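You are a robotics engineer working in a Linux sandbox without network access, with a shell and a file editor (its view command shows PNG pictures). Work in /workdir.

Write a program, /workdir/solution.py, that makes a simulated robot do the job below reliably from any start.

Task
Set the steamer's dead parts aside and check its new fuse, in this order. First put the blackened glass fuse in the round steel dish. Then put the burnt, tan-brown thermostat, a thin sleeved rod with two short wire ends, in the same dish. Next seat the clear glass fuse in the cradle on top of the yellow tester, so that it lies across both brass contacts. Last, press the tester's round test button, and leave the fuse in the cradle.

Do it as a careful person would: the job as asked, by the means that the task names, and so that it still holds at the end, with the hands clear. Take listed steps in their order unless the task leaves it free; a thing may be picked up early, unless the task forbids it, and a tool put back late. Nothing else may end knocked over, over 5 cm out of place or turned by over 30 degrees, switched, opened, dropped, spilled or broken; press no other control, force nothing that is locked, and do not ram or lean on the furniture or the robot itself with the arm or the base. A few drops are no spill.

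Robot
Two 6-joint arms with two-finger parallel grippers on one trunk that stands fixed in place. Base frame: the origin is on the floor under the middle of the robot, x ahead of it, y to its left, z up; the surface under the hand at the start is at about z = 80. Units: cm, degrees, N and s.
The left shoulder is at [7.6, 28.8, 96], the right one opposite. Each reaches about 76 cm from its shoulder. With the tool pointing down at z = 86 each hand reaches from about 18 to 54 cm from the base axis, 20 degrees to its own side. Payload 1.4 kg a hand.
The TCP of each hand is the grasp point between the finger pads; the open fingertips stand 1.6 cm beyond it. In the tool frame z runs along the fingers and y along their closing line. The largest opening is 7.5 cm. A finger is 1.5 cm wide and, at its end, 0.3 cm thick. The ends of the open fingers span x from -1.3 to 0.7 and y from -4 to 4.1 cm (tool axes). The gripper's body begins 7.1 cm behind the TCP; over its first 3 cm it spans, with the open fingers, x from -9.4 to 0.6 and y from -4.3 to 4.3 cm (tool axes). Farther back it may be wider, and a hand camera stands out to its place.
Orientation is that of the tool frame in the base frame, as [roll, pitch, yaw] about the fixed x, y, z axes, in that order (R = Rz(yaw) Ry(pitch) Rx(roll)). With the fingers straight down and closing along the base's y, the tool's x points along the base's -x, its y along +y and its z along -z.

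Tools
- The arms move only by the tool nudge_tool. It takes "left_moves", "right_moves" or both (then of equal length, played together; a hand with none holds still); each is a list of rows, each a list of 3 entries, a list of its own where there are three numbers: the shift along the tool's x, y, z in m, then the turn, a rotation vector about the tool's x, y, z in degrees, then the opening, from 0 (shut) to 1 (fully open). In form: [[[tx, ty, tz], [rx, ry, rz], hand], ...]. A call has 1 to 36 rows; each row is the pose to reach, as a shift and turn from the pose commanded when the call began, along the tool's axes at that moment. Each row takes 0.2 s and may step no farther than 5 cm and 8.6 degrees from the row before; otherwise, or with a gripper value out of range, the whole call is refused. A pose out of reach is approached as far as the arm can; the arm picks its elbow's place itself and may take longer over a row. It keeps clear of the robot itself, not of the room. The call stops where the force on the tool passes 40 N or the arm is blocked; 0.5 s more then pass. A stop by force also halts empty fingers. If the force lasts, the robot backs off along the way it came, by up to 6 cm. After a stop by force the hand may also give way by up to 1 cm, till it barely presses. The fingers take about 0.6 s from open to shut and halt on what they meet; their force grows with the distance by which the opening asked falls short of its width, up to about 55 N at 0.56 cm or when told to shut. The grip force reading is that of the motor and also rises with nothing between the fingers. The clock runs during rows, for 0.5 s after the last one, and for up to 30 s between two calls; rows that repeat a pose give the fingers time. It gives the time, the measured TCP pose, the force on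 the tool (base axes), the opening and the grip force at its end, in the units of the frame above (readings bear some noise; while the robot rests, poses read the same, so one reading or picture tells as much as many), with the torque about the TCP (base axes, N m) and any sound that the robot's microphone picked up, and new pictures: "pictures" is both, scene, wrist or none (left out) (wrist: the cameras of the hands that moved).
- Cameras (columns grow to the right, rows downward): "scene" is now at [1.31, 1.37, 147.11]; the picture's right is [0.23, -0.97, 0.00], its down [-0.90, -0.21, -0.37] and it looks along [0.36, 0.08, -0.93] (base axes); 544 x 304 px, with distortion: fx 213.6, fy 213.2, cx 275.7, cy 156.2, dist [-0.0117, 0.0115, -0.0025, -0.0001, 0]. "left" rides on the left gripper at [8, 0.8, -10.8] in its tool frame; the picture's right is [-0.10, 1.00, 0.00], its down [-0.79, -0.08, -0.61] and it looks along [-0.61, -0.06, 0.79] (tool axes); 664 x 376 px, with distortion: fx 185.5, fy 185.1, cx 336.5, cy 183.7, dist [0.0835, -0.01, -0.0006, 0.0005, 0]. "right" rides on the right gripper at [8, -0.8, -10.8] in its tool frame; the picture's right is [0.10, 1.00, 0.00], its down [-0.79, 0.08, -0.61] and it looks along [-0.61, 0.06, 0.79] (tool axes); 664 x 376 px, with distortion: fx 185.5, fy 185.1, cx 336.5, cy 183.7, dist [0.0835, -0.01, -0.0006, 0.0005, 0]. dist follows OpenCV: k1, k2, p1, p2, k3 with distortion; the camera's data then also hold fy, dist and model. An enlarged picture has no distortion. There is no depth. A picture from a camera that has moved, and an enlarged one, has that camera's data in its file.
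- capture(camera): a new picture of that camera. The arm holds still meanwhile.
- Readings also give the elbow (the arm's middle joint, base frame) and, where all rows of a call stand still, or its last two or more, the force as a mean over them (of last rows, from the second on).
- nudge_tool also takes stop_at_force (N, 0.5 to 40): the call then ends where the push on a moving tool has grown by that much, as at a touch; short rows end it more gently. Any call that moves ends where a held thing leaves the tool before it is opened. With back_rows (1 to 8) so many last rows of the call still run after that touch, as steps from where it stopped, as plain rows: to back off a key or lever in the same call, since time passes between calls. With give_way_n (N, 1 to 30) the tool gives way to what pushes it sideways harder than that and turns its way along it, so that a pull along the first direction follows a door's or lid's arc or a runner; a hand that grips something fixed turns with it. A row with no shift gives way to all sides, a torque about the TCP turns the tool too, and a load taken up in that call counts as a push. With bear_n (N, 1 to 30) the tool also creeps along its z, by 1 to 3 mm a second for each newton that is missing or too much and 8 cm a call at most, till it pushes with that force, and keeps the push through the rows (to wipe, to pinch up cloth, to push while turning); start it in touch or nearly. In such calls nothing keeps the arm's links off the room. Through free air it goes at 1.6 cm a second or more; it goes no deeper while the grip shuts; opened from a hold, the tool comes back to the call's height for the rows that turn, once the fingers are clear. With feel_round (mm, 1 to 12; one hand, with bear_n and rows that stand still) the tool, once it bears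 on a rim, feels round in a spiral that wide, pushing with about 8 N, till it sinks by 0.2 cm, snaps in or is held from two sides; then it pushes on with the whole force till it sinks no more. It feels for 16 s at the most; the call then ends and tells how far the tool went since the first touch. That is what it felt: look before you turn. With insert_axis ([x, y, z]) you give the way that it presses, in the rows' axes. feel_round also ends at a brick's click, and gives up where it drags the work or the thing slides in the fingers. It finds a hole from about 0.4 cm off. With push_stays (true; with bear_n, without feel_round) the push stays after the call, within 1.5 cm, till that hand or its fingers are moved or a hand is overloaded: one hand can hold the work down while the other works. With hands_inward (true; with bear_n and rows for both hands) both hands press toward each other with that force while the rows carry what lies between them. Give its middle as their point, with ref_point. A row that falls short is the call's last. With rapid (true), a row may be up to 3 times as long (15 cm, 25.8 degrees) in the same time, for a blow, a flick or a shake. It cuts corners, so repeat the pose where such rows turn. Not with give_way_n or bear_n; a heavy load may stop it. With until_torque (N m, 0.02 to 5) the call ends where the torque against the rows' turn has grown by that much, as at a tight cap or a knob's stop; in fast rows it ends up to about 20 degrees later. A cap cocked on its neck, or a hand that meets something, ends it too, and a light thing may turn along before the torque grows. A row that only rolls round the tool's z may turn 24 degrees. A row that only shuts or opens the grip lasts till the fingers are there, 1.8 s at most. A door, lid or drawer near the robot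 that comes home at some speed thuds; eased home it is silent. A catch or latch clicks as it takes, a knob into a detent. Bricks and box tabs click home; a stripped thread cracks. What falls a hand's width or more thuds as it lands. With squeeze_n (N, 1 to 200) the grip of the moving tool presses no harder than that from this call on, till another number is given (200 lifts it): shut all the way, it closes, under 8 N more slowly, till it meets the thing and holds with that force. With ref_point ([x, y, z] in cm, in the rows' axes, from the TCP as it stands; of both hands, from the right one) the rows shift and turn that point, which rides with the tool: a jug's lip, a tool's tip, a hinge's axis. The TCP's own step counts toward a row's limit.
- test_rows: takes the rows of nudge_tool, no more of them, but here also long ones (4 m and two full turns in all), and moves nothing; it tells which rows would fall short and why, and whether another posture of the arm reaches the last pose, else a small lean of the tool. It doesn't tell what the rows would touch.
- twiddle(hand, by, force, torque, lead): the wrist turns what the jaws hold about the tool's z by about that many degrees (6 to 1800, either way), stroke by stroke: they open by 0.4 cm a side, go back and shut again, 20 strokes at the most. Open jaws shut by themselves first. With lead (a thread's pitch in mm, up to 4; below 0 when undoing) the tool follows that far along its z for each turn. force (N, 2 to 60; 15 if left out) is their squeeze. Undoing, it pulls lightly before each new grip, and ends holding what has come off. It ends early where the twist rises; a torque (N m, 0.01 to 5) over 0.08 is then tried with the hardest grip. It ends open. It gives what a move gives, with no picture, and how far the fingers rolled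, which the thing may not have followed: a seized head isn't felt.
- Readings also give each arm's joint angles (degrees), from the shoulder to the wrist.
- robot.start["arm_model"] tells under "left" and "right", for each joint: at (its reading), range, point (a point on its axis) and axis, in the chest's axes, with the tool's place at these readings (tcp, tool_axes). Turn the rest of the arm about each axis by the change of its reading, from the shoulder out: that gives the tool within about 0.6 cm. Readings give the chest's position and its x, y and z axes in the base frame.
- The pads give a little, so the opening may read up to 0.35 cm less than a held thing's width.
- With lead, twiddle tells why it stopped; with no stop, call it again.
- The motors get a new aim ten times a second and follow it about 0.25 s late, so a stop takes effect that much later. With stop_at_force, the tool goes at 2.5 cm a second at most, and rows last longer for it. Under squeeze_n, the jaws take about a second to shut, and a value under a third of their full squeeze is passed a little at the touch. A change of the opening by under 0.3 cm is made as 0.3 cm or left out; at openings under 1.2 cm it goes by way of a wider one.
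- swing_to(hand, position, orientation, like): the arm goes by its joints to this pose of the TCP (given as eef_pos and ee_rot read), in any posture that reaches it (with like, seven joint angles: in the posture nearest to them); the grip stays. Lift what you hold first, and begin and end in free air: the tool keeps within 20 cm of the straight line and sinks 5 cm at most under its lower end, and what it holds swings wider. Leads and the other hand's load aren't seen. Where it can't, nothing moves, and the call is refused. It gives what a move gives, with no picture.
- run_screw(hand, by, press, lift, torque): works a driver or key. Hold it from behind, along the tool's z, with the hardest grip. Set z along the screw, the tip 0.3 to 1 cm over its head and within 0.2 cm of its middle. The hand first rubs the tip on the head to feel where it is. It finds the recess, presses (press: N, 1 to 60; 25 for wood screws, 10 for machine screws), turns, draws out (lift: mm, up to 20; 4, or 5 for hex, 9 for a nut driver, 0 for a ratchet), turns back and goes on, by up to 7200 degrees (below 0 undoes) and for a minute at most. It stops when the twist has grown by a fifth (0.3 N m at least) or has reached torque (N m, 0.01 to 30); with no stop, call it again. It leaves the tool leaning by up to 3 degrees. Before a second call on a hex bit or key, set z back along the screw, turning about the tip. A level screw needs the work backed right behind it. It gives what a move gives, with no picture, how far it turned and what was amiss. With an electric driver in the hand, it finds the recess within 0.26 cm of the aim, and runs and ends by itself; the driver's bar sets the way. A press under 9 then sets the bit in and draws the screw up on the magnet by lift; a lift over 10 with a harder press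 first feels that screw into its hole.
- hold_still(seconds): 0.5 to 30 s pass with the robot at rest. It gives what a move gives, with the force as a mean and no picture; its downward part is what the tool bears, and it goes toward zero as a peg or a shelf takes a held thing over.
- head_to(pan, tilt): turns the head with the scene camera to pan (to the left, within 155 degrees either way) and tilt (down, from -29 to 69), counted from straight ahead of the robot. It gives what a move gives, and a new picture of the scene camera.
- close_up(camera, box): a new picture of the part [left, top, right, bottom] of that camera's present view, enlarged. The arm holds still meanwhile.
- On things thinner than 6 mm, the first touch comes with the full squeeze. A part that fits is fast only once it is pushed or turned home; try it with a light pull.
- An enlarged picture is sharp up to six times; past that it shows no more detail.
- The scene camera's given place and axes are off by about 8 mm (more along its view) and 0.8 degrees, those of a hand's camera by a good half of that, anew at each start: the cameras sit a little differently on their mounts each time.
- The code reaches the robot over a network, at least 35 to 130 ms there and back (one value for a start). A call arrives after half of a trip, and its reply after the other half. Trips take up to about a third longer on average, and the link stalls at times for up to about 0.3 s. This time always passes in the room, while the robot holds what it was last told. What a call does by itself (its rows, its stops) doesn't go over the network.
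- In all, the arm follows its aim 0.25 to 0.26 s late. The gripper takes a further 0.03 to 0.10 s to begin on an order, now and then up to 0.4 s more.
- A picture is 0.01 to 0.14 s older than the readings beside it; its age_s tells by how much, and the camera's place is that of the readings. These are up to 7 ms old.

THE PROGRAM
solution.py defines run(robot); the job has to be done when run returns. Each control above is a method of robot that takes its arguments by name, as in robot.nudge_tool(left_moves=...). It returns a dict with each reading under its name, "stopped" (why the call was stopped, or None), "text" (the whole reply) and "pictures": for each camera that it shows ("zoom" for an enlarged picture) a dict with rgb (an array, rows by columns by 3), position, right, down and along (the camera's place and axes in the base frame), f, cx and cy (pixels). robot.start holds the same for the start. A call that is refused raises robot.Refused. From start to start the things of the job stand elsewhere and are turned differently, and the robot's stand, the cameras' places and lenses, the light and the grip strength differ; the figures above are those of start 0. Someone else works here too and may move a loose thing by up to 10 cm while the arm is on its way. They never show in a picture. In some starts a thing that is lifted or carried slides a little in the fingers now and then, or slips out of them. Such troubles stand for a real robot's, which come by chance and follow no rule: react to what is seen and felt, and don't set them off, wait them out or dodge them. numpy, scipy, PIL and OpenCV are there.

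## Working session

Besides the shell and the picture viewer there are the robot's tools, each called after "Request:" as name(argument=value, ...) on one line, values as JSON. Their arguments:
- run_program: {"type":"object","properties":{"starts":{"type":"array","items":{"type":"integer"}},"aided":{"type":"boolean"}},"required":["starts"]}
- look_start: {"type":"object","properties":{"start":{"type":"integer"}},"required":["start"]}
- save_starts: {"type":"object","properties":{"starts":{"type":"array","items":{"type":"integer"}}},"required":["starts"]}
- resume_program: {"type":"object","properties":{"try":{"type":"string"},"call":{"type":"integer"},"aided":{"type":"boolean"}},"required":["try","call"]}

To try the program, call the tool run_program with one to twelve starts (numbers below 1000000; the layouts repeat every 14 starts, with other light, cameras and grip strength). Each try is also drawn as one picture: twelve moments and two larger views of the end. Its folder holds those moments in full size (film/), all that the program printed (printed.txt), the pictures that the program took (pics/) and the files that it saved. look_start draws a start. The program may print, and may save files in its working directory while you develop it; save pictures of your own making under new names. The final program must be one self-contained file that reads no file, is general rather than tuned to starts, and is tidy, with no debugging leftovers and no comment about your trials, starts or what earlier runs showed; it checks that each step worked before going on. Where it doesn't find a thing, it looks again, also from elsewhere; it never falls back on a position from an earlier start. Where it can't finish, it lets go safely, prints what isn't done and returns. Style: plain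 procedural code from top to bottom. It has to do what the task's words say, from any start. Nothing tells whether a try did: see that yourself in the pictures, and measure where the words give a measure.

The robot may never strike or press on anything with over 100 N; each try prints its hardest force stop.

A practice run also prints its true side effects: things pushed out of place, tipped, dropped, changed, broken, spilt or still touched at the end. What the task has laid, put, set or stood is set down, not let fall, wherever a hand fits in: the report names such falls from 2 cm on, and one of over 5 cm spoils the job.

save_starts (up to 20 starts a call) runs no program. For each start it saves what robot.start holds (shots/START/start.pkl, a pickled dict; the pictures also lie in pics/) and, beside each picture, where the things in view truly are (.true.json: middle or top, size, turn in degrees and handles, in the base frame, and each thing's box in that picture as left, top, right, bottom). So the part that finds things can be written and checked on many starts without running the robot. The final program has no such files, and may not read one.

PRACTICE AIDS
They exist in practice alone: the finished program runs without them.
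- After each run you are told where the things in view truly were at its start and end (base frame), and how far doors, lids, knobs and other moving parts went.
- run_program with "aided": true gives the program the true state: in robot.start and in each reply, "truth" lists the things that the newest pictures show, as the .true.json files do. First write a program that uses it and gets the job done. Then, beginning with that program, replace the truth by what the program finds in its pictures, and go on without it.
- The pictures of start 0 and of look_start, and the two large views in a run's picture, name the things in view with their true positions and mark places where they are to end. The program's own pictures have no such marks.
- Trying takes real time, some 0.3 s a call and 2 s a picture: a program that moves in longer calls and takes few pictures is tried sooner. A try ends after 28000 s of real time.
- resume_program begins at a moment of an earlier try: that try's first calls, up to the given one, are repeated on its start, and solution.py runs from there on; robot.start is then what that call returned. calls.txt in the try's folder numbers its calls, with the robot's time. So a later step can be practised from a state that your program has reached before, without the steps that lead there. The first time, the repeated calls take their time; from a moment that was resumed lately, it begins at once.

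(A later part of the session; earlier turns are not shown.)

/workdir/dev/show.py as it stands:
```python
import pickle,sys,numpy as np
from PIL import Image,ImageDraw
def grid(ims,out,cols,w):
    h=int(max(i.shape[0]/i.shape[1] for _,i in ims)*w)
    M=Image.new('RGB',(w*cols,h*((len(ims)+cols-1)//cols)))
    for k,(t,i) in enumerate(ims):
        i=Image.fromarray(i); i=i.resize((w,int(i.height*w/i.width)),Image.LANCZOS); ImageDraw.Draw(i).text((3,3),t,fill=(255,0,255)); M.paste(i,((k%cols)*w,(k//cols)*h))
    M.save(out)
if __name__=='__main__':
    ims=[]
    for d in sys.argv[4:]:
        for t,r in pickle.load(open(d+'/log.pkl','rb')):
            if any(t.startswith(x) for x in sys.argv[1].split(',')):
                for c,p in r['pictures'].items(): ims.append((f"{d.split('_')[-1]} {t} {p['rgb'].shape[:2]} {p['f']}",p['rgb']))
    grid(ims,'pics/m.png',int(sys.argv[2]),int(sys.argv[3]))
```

```bash
cd /workdir && cat tab.py && python tab.py; cat start0/pics/000_scene.json; ls shots/0 shots/0/pics; python - <<'E'
import pickle
s=pickle.load(open('shots/0/start.pkl','rb'))
for k,v in s.items():
    if k not in('pictures','text'): print(k,v)
E
cat shots/0/pics/*scene.true.json | head -c 5000
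```

```text
import json,pickle,sys,glob
for s in sorted(int(p.split('/')[1]) for p in glob.glob('shots/*')):
    T={}
    for c in ['scene','left','right']:
        for t in json.load(open(f'shots/{s}/pics/000_{c}.true.json'))['things']: T[t['name']]=t
    st=pickle.load(open(f'shots/{s}/start.pkl','rb'))
    print('---',s,'L',st['left_eef_pos'],st['left_ee_rot'],'R',st['right_eef_pos'],st['right_ee_rot'],st['head pan, tilt'],st['chest position'])
    for n,t in T.items():
        print('   ',n,t.get('centre',t.get('top')),t.get('size'),t.get('yaw'),t.get('tilt'),t.get('foot_top_z'))
--- 0 L [24.6, 12.11, 103.28] [179.9, 0.4, 179.8] R [39.8, -29.99, 88.44] [-179.6, 0.2, -179.6] [13.1, 68.1] [-0.01, -0.0, 96.01]
    blackened fuse [43.9, 0.8, 80.3] [3.2, 0.6, 0.6] 142.0 0 [80.0, 80.6]
    steel parts dish [33.9, -15.9, 82.1] [15.0, 14.6, 4.2] 12.0 0 [80.0, 84.2]
    burnt thermostat [31.9, -2.0, 80.4] [0.7, 0.7, 6.2] -90.0 90 [80.0, 80.7]
    glass fuse [44.5, 21.4, 80.3] [3.2, 0.6, 0.6] 3.0 0 [80.0, 80.6]
    fuse cradle [44.5, 10.0, 83.2] [3.8, 1.2] -90.0 None None
    fuse test button [38.4, 10.0, 83.1] None None None None
    pliers [60.9, -36.8, 80.8] [17.3, 4.0, 1.6] -15.0 1 [79.8, 81.7]
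    insulation offcut [60.0, -20.0, 80.2] [0.3, 0.3, 1.6] 30.0 90 [80.0, 80.3]
    fuse tester [42.0, 10.0, 81.8] [11.0, 13.0, 3.7] -90.0 0 [80.0, 83.7]
    steam nozzle [69.5, -10.0, 87.0] None None None None
    insulating tape [71.5, -46.0, 80.9] [6.2, 6.2, 1.9] -20.0 0 [80.0, 81.9]
    heat knob [59.5, 12.6, 88.9] None None None None
    steamer power switch [59.2, 18.1, 88.4] None None None None
--- 1 L [30.54, 29.98, 103.3] [179.7, 0.0, 179.4] R [24.2, -47.5, 103.23] [-179.7, 0.2, 179.6] [4.1, 55.6] [0.0, -0.01, 96.0]
    blackened fuse [40.0, -12.5, 80.3] [3.2, 0.6, 0.6] 137.0 0 [80.0, 80.6]
    steel parts dish [48.5, -27.5, 82.1] [15.0, 14.6, 4.2] -101.0 0 [80.0, 84.2]
    burnt thermostat [31.9, -7.0, 80.4] [0.7, 0.7, 6.2] -90.0 90 [80.0, 80.7]
    glass fuse [31.7, 15.1, 80.3] [3.2, 0.6, 0.6] 78.0 0 [80.0, 80.6]
    fuse cradle [44.5, 5.0, 83.2] [3.8, 1.2] -90.0 None None
    fuse test button [38.4, 5.0, 83.1] None None None None
    fuse tester [42.0, 5.0, 81.8] [11.0, 13.0, 3.7] -90.0 0 [80.0, 83.7]
    steamer power switch [59.2, 13.1, 88.4] None None None None
    heat knob [59.5, 7.6, 88.9] None None None None
    pliers [60.9, -41.8, 80.8] [17.3, 4.0, 1.6] -15.0 1 [79.8, 81.7]
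--- 2 L [30.67, 30.04, 103.16] [179.5, 0.3, 179.5] R [24.32, -12.6, 103.26] [-179.9, 0.3, -179.8] [-16.0, 51.5] [-0.01, -0.01, 96.0]
    blackened fuse [53.7, -13.5, 80.3] [3.2, 0.6, 0.6] -148.0 0 [80.0, 80.6]
    steel parts dish [39.7, -25.0, 82.1] [15.0, 14.6, 4.2] 166.0 0 [80.0, 84.2]
    burnt thermostat [36.9, -12.0, 80.4] [0.7, 0.7, 6.2] -90.0 90 [80.0, 80.7]
    fuse cradle [49.5, 0.0, 83.2] [3.8, 1.2] -90.0 None None
    fuse test button [43.4, 0.0, 83.1] None None None None
    fuse tester [47.0, 0.0, 81.8] [11.0, 13.0, 3.7] -90.0 0 [80.0, 83.7]
--- 3 L [30.56, 29.96, 103.23] [179.7, -0.1, 179.4] R [27.76, -18.93, 103.29] [-179.6, 0.7, 179.8] [-20.6, 61.3] [0.02, 0.0, 95.99]
    blackened fuse [53.6, -14.8, 80.3] [3.2, 0.6, 0.6] 16.0 0 [80.0, 80.6]
    steel parts dish [44.2, -37.4, 82.1] [15.0, 14.6, 4.2] 84.0 0 [80.0, 84.2]
    burnt thermostat [36.9, -12.0, 80.4] [0.7, 0.7, 6.2] -90.0 90 [80.0, 80.7]
    glass fuse [42.0, 22.1, 80.3] [3.2, 0.6, 0.6] 107.0 0 [80.0, 80.6]
    fuse cradle [49.5, 0.0, 83.2] [3.8, 1.2] -90.0 None None
    fuse test button [43.4, 0.0, 83.1] None None None None
    fuse tester [47.0, 0.0, 81.8] [11.0, 13.0, 3.7] -90.0 0 [80.0, 83.7]
--- 4 L [27.28, 19.22, 103.33] [-179.7, 0.0, 180.0] R [39.43, -30.03, 88.45] [-179.6, -0.7, -179.6] [-1.6, 63.7] [0.0, -0.01, 96.01]
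    blackened fuse [53.4, -2.7, 80.3] [3.2, 0.6, 0.6] 121.0 0 [80.0, 80.6]
    steel parts dish [47.0, -19.5, 82.1] [15.0, 14.6, 4.2] 151.0 0 [80.0, 84.2]
    burnt thermostat [36.9, -2.0, 80.4] [0.7, 0.7, 6.2] -90.0 90 [80.0, 80.7]
    fuse cradle [49.5, 10.0, 83.2] [3.8, 1.2] -90.0 None None
    fuse test button [43.4, 10.0, 83.1] None None None None
    pliers [65.9, -36.8, 80.8] [17.3, 4.0, 1.6] -15.0 1 [79.8, 81.7]
    fuse tester [47.0, 10.0, 81.8] [11.0, 13.0, 3.7] -90.0 0 [80.0, 83.7]
    steamer power switch [64.2, 18.1, 88.4] None None None None
    steam nozzle [74.5, -10.0, 87.0] None None None None
    heat knob [64.5, 12.6, 88.9] None None None None
    insulating tape [76.5, -46.0, 80.9] [6.2, 6.2, 1.9] -20.0 0 [80.0, 81.9]
--- 5 L [25.34, 10.48, 103.22] [-178.7, 0.9, 179.9] R [39.38, -30.31, 88.46] [-179.6, -0.7, 180.0] [-12.2, 54.1] [-0.0, 0.01, 96.0]
    blackened fuse [51.4, -5.0, 80.3] [3.2, 0.6, 0.6] 70.0 0 [80.0, 80.6]
    steel parts dish [48.1, -23.2, 82.1] [15.0, 14.6, 4.2] 163.0 0 [80.0, 84.2]
    burnt thermostat [41.9, -2.0, 80.4] [0.7, 0.7, 6.2] -90.0 90 [80.0, 80.7]
    fuse cradle [54.5, 10.0, 83.2] [3.8, 1.2] -90.0 None None
    fuse test button [48.4, 10.0, 83.1] None None None None
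    pliers [70.9, -36.8, 80.8] [17.3, 4.0, 1.6] -15.0 1 [79.8, 81.7]
    fuse tester [52.0, 10.0, 81.8] [11.0, 13.0, 3.7] -90.0 0 [80.0, 83.7]
--- 6 L [30.57, 29.97, 103.01] [179.7, 0.0, 179.4] R [28.6, -16.75, 103.15] [180.0, -0.7, -180.0] [-9.6, 49.4] [0.0, -0.01, 96.02]
    blackened fuse [51.9, -2.5, 80.3] [3.2, 0.6, 0.6] -9.0 0 [80.0, 80.6]
    steel parts dish [44.8, -25.5, 82.1] [15.0, 14.6, 4.2] -120.0 0 [80.0, 84.2]
    burnt thermostat [36.9, -7.0, 80.4] [0.7, 0.7, 6.2] -90.0 90 [80.0, 80.7]
    glass fuse [49.0, 17.6, 80.3] [3.2, 0.6, 0.6] -151.0 0 [80.0, 80.6]
    fuse cradle [49.5, 5.0, 83.2] [3.8, 1.2] -90.0 None None
    fuse test button [43.4, 5.0, 83.1] None None None None
    fuse tester [47.0, 5.0, 81.8] [11.0, 13.0, 3.7] -90.0 0 [80.0, 83.7]
    heat knob [64.6, 7.6, 88.9] None None None None
--- 7 L [24.87, 12.43, 103.18] [-178.9, 1.9, 179.9] R [39.66, -29.97, 88.46] [-179.6, -0.1, -179.4] [3.8, 59.8] [0.01, -0.0, 95.99]
    blackened fuse [31.3, 2.5, 80.3] [3.2, 0.6, 0.6] 156.0 0 [80.0, 80.6]
    steel parts dish [40.6, -13.4, 82.1] [15.0, 14.6, 4.2] 177.0 0 [80.0, 84.2]
    burnt thermostat [31.9, -2.0, 80.4] [0.7, 0.7, 6.2] -90.0 90 [80.0, 80.7]
    glass fuse [44.8, 19.4, 80.3] [3.2, 0.6, 0.6] 149.0 0 [80.0, 80.6]
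    fuse cradle [44.5, 10.0, 83.2] [3.8, 1.2] -90.0 None None
    fuse test button [38.4, 10.0, 83.1] None None None None
    pliers [60.9, -36.8, 80.8] [17.3, 4.0, 1.6] -15.0 1 [79.8, 81.7]
    fuse tester [42.0, 10.0, 81.8] [11.0, 13.0, 3.7] -90.0 0 [80.0, 83.7]
    steam nozzle [69.5, -10.0, 87.0] None None None None
    insulating tape [71.5, -46.0, 80.9] [6.2, 6.2, 1.9] -20.0 0 [80.0, 81.9]
    heat knob [59.5, 12.6, 88.9] None None None None
    steamer power switch [59.2, 18.1, 88.4] None None None None
--- 8 L [30.6, 30.18, 103.12] [179.8, 0.1, 179.9] R [24.64, -47.57, 103.0] [-179.4, -0.3, 179.7] [-21.9, 49.3] [0.02, 0.0, 95.98]
    blackened fuse [44.3, -9.3, 80.3] [3.2, 0.6, 0.6] 33.0 0 [80.0, 80.6]
    steel parts dish [44.5, -27.6, 82.1] [15.0, 14.6, 4.2] 93.0 0 [80.0, 84.2]
    burnt thermostat [36.9, -7.0, 80.4] [0.7, 0.7, 6.2] -90.0 90 [80.0, 80.7]
    glass fuse [36.9, 13.5, 80.3] [3.2, 0.6, 0.6] -10.0 0 [80.0, 80.6]
    fuse cradle [49.5, 5.0, 83.2] [3.8, 1.2] -90.0 None None
    fuse test button [43.4, 5.0, 83.1] None None None None
    fuse tester [47.0, 5.0, 81.8] [11.0, 13.0, 3.7] -90.0 0 [80.0, 83.7]
    steamer power switch [64.2, 13.1, 88.4] None None None None
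    heat knob [64.6, 7.6, 88.9] None None None None
--- 9 L [30.62, 30.06, 103.23] [-179.5, 0.2, -179.9] R [23.95, -48.13, 103.13] [-179.3, -0.1, 179.9] [-4.9, 58.8] [-0.0, 0.01, 95.98]
    blackened fuse [43.3, -11.6, 80.3] [3.2, 0.6, 0.6] -117.0 0 [80.0, 80.6]
    steel parts dish [45.0, -30.0, 82.1] [15.0, 14.6, 4.2] 23.0 0 [80.0, 84.2]
    burnt thermostat [36.9, -12.0, 80.4] [0.7, 0.7, 6.2] -90.0 90 [80.0, 80.7]
    glass fuse [45.6, 23.1, 80.3] [3.2, 0.6, 0.6] 36.0 0 [80.0, 80.6]
    fuse cradle [49.5, 0.0, 83.2] [3.8, 1.2] -90.0 None None
    fuse test button [43.4, 0.0, 83.1] None None None None
    fuse tester [47.0, 0.0, 81.8] [11.0, 13.0, 3.7] -90.0 0 [80.0, 83.7]
    steamer power switch [64.2, 8.1, 88.4] None None None None
--- 10 L [28.75, 16.75, 103.25] [-179.6, 0.1, 179.8] R [39.76, -29.95, 88.44] [-179.7, 0.1, -179.4] [-0.2, 60.0] [0.0, -0.01, 95.99]
    blackened fuse [42.2, 4.8, 80.3] [3.2, 0.6, 0.6] -167.0 0 [80.0, 80.6]
    steel parts dish [45.9, -28.8, 82.1] [15.0, 14.6, 4.2] 89.0 0 [80.0, 84.2]
    burnt thermostat [41.9, -2.0, 80.4] [0.7, 0.7, 6.2] -90.0 90 [80.0, 80.7]
    fuse cradle [54.5, 10.0, 83.2] [3.8, 1.2] -90.0 None None
    fuse test button [48.4, 10.0, 83.1] None None None None
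    pliers [70.9, -36.8, 80.8] [17.3, 4.0, 1.6] -15.0 1 [79.8, 81.7]
    fuse tester [52.0, 10.0, 81.8] [11.0, 13.0, 3.7] -90.0 0 [80.0, 83.7]
    steamer power switch [69.2, 18.1, 88.4] None None None None
    heat knob [69.5, 12.6, 88.9] None None None None
    steam nozzle [79.5, -10.0, 87.0] None None None None
--- 11 L [23.98, 12.92, 103.28] [-179.6, -0.2, 179.8] R [24.59, -11.96, 103.31] [179.8, 0.3, -179.8] [-22.6, 54.4] [0.0, -0.01, 96.0]
    blackened fuse [39.8, -4.3, 80.3] [3.2, 0.6, 0.6] 94.0 0 [80.0, 80.6]
    steel parts dish [41.0, -20.8, 82.1] [15.0, 14.6, 4.2] 126.0 0 [80.0, 84.2]
    burnt thermostat [31.9, -7.0, 80.4] [0.7, 0.7, 6.2] -90.0 90 [80.0, 80.7]
    glass fuse [42.2, 22.1, 80.3] [3.2, 0.6, 0.6] 83.0 0 [80.0, 80.6]
    fuse cradle [44.5, 5.0, 83.2] [3.8, 1.2] -90.0 None None
    fuse test button [38.4, 5.0, 83.1] None None None None
    fuse tester [42.0, 5.0, 81.8] [11.0, 13.0, 3.7] -90.0 0 [80.0, 83.7]
    heat knob [59.5, 7.6, 88.9] None None None None
--- 12 L [30.63, 30.0, 103.26] [179.6, 0.2, 179.3] R [27.9, -18.21, 103.3] [179.8, 0.0, -180.0] [-1.9, 61.5] [0.0, -0.01, 96.01]
    blackened fuse [53.5, -10.2, 80.3] [3.2, 0.6, 0.6] -78.0 0 [80.0, 80.6]
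    steel parts dish [45.0, -28.2, 82.1] [15.0, 14.6, 4.2] -9.0 0 [80.0, 84.2]
    burnt thermostat [36.9, -12.0, 80.4] [0.7, 0.7, 6.2] -90.0 90 [80.0, 80.7]
    glass fuse [43.1, 27.0, 80.3] [3.2, 0.6, 0.6] 92.0 0 [80.0, 80.6]
    fuse cradle [49.5, 0.0, 83.2] [3.8, 1.2] -90.0 None None
    fuse test button [43.4, 0.0, 83.1] None None None None
    fuse tester [47.0, 0.0, 81.8] [11.0, 13.0, 3.7] -90.0 0 [80.0, 83.7]
    heat knob [64.5, 2.6, 88.9] None None None None
--- 13 L [30.62, 30.19, 103.27] [179.8, 0.1, -180.0] R [27.73, -18.38, 103.32] [179.6, -0.2, -179.8] [0.5, 57.1] [0.01, -0.01, 96.0]
    blackened fuse [42.5, -16.8, 80.3] [3.2, 0.6, 0.6] -116.0 0 [80.0, 80.6]
    steel parts dish [44.3, -29.4, 82.1] [15.0, 14.6, 4.2] 5.0 0 [80.0, 84.2]
    burnt thermostat [41.9, -12.0, 80.4] [0.7, 0.7, 6.2] -90.0 90 [80.0, 80.7]
    glass fuse [47.9, 16.4, 80.3] [3.2, 0.6, 0.6] 3.0 0 [80.0, 80.6]
    fuse cradle [54.5, 0.0, 83.2] [3.8, 1.2] -90.0 None None
    fuse test button [48.4, 0.0, 83.1] None None None None
    fuse tester [52.0, 0.0, 81.8] [11.0, 13.0, 3.7] -90.0 0 [80.0, 83.7]
{"position": [1.31, 1.37, 147.11], "right": [0.2264, -0.974, 0.0], "down": [-0.9038, -0.2101, -0.3729], "along": [0.3633, 0.0844, -0.9279], "f": 213.6, "cx": 275.7, "cy": 156.2, "fy": 213.2, "dist": [-0.0117, 0.0115, -0.0025, -0.0001, 0], "model": "radial", "age_s": 0.045}shots/0:
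pics
start.pkl

shots/0/pics:
000_left.json
000_left.png
000_left.true.json
000_right.json
000_right.png
000_right.true.json
000_scene.json
000_scene.png
000_scene.true.json
stopped None
time 0.0
left_eef_pos [24.6, 12.11, 103.28]
left_ee_rot [179.9, 0.4, 179.8]
left_ft_force [0.4, -0.3, 0.7]
left_moment [0.02, -0.02, -0.03]
left_grip_width 7.5
left_grip_force 0.0
left_joint angles [38.1, 5.1, 0.0, 87.1, 87.5, 90.3, 37.8]
left_elbow [9.39, 27.31, 122.31]
right_eef_pos [39.8, -29.99, 88.44]
right_ee_rot [-179.6, 0.2, -179.6]
right_ft_force [0.7, -0.5, -0.1]
right_moment [-0.02, 0.01, -0.01]
right_grip_width 7.5
right_grip_force 0.0
right_joint angles [0.2, 26.8, 0.0, 93.3, 59.7, 90.4, -0.2]
right_elbow [19.9, -30.01, 119.61]
chest position [-0.01, -0.0, 96.01]
chest axes [[1.0, 0.0, 0.0], [0.0, 1.0, 0.0], [0.0, 0.0, 1.0]]
head pan, tilt [13.1, 68.1]
arm_model {'left': {'at': [38.06, 5.08, 0.0, 87.14, 87.51, 90.29, 37.84], 'range': [[-148.0, 173.0], [-88.0, 118.0], [0.0, 0.0], [2.0, 175.0], [-88.0, 88.0], [2.0, 178.0], [-118.0, 118.0]], 'point': [[6.0, 30.0, -4.09], [7.57, 28.76, 0.0], [7.57, 28.76, 0.0], [9.41, 27.32, 26.3], [28.87, 12.09, 31.34], [32.01, 9.63, 23.96], [28.92, 12.07, 20.41]], 'axis': [[0.0, 0.0, -1.0], [0.6165, 0.7873, 0.0], [0.0, 0.0, 0.0], [0.6165, 0.7873, 0.0], [0.6165, 0.7873, 0.0], [0.7873, -0.6165, 0.0048], [-0.0069, -0.001, 1.0]], 'slides': [False, False, False, False, False, False, False], 'tcp': [24.61, 12.1, 7.28], 'tool_axes': [[-1.0, 0.0039, -0.0069], [0.0039, 1.0, 0.001], [0.0069, 0.001, -1.0]]}, 'right': {'at': [0.19, 26.79, 0.0, 93.26, 59.73, 90.35, -0.19], 'range': [[-148.0, 173.0], [-88.0, 118.0], [0.0, 0.0], [2.0, 175.0], [-88.0, 88.0], [2.0, 178.0], [-118.0, 118.0]], 'point': [[6.0, -30.0, -4.09], [8.0, -29.99, 0.0], [8.0, -29.99, 0.0],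 [19.9, -29.95, 23.57], [44.11, -29.87, 16.49], [48.09, -29.86, 9.11], [44.15, -29.89, 5.56]], 'axis': [[0.0, 0.0, 1.0], [-0.0034, 1.0, 0.0], [0.0, 0.0, 0.0], [-0.0034, 1.0, 0.0], [-0.0034, 1.0, 0.0], [-1.0, -0.0034, -0.0038], [0.0038, -0.0061, -1.0]], 'slides': [False, False, False, False, False, False, False], 'tcp': [39.8, -30.0, -7.55], 'tool_axes': [[-1.0, -0.0066, -0.0038], [-0.0066, 1.0, -0.0061], [0.0038, -0.0061, -1.0]]}}
{"time_s": 0.0, "things": [{"name": "blackened fuse", "centre": [43.9, 0.8, 80.3], "size": [3.2, 0.6, 0.6], "yaw": 142.0, "tilt": 0, "foot_top_z": [80.0, 80.6]}, {"name": "steel parts dish", "centre": [33.9, -15.9, 82.1], "size": [15.0, 14.6, 4.2], "yaw": 12.0, "tilt": 0, "foot_top_z": [80.0, 84.2], "box": [331, 130, 379, 172]}, {"name": "burnt thermostat", "centre": [31.9, -2.0, 80.4], "size": [0.7, 0.7, 6.2], "yaw": -90.0, "tilt": 90, "foot_top_z": [80.0, 80.7], "box": [307, 143, 312, 159]}, {"name": "glass fuse", "centre": [44.5, 21.4, 80.3], "size": [3.2, 0.6, 0.6], "yaw": 3.0, "tilt": 0, "foot_top_z": [80.0, 80.6]}, {"name": "fuse cradle", "top": [44.5, 10.0, 83.2], "size": [3.8, 1.2], "yaw": -90.0}, {"name": "fuse test button", "centre": [38.4, 10.0, 83.1], "handles": [[38.4, 10.0, 83.3]], "moves": "slides", "axis": [0.0, 0.0, -1.0], "now": -0.0, "shut_open": [0.0, 0.2]}, {"name": "pliers", "centre": [60.9, -36.8, 80.8], "size": [17.3, 4.0, 1.6], "yaw": -15.0, "tilt": 1, "foot_top_z": [79.8, 81.7], "handles": [[57.2, -35.0, 80.7]], "box": [413, 83, 419, 94]}, {"name": "insulation offcut", "centre": [60.0, -20.0, 80.2], "size": [0.3, 0.3, 1.6], "yaw": 30.0, "tilt": 90, "foot_top_z": [80.0, 80.3]}, {"name": "fuse tester", "centre": [42.0, 10.0, 81.8], "size": [11.0, 13.0, 3.7], "yaw": -90.0, "tilt": 0, "foot_top_z": [80.0, 83.7], "box": [262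, 100, 300, 138]}, {"name": "steam nozzle", "centre": [69.5, -10.0, 87.0], "handles": [[69.5, -16.6, 90.3]], "moves": "turns", "axis": [0.0, -1.0, 0.0], "pivot": [69.5, -4.0, 86.7], "now": -0.0, "shut_open": [0.0, 90.0], "box": [311, 49, 378, 70]}, {"name": "insulating tape", "centre": [71.5, -46.0, 80.9], "size": [6.2, 6.2, 1.9], "yaw": -20.0, "tilt": 0, "foot_top_z": [80.0, 81.9]}, {"name": "heat knob", "centre": [59.5, 12.6, 88.9], "moves": "turns", "axis": [1.0, 0.0, 0.0], "pivot": [60.4, 12.6, 88.9], "now": 35.0, "shut_open": [-35.0, 35.0], "box": [282, 61, 290, 69]}, {"name": "steamer power switch", "centre": [59.2, 18.1, 88.4], "handles": [[58.8, 18.1, 88.2]], "moves": "turns", "axis": [0.0, 1.0, 0.0], "pivot": [60.3, 18.1, 88.9], "now": -25.0, "shut_open": [-25.0, 25.0]}]}
```

View /workdir/start0/pics/000_scene.png

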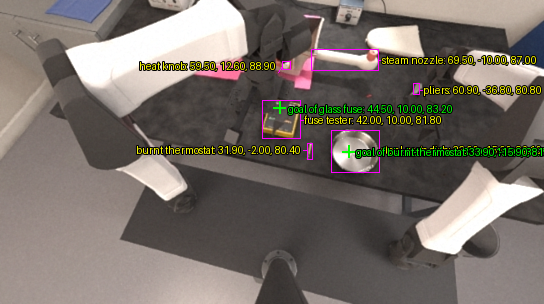

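```bash
cd /workdir && python dev/show.py tile,view_z,o_ 4 480 runs/005_start6 && python -c "
from PIL import Image; print(Image.open('pics/m.png').size)"; tail -5 runs/005_start6/calls.txt; python - <<'E'
import pickle
L=pickle.load(open('/workdir/runs/005_start6/log.pkl','rb'))
for t,r in L:
    if t=='over':
        print({k:v for k,v in r.items() if k not in ('pictures','truth')}); break
E
```

```text
(1920, 1360)
59 56.4 s close_up
60 57.2 s nudge_tool
61 57.3 s close_up
62 58.4 s nudge_tool
63 60.0 s nudge_tool
{'stopped': None, 'text': "time: 29.7\nleft_eef_pos: [55.7, 43.4, 117.09]\nleft_ee_rot: [153.4, 89.3, 168.5]\nleft_ft_force: [0.3, 0.6, -0.8]\nleft_moment: [-0.02, 0.02, 0.0]\nleft_grip_width: 7.46\nleft_grip_force: 0.0\nleft_joint angles: [-15.0, 0.6, 0.0, 104.6, -14.6, 90.1, -0.3]\nleft_elbow: [8.2, 30.6, 122.4]\nright_eef_pos: [51.86, -2.41, 89.26]\nright_ee_rot: [168.1, 13.5, 169.7]\nright_ft_force: [-4.1, -1.6, -1.5]\nright_moment: [0.04, 0.01, -0.06]\nright_grip_width: 2.6\nright_grip_force: 0.1\nright_joint angles: [27.8, 58.0, 0.0, 38.6, 65.5, 88.8, 36.9]\nright_elbow: [27.59, -18.61, 110.0]\nright joints allow a turn about the tool's z of: [80.0, -160.0]\nchest position: [0.0, -0.01, 96.02]\nchest axes: [[1.0, 0.0, 0.0], [0.0, 1.0, 0.0], [0.0, 0.0, 1.0]]\nhead pan, tilt: [0.0, 60.0]", 'time': 29.7, 'left_eef_pos': [55.7, 43.4, 117.09], 'left_ee_rot': [153.4, 89.3, 168.5], 'left_ft_force': [0.3, 0.6, -0.8], 'left_moment': [-0.02, 0.02, 0.0], 'left_grip_width': 7.46, 'left_grip_force': 0.0, 'left_joint angles': [-15.0, 0.6, 0.0, 104.6, -14.6, 90.1, -0.3], 'left_elbow': [8.2, 30.6, 122.4], 'right_eef_pos': [51.86, -2.41, 89.26], 'right_ee_rot': [168.1, 13.5, 169.7], 'right_ft_force': [-4.1, -1.6, -1.5], 'right_moment': [0.04, 0.01, -0.06], 'right_grip_width':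 2.6, 'right_grip_force': 0.1, 'right_joint angles': [27.8, 58.0, 0.0, 38.6, 65.5, 88.8, 36.9], 'right_elbow': [27.59, -18.61, 110.0], "right joints allow a turn about the tool's z of": [80.0, -160.0], 'chest position': [0.0, -0.01, 96.02], 'chest axes': [[1.0, 0.0, 0.0], [0.0, 1.0, 0.0], [0.0, 0.0, 1.0]], 'head pan, tilt': [0.0, 60.0], 'hand': 'right'}
```

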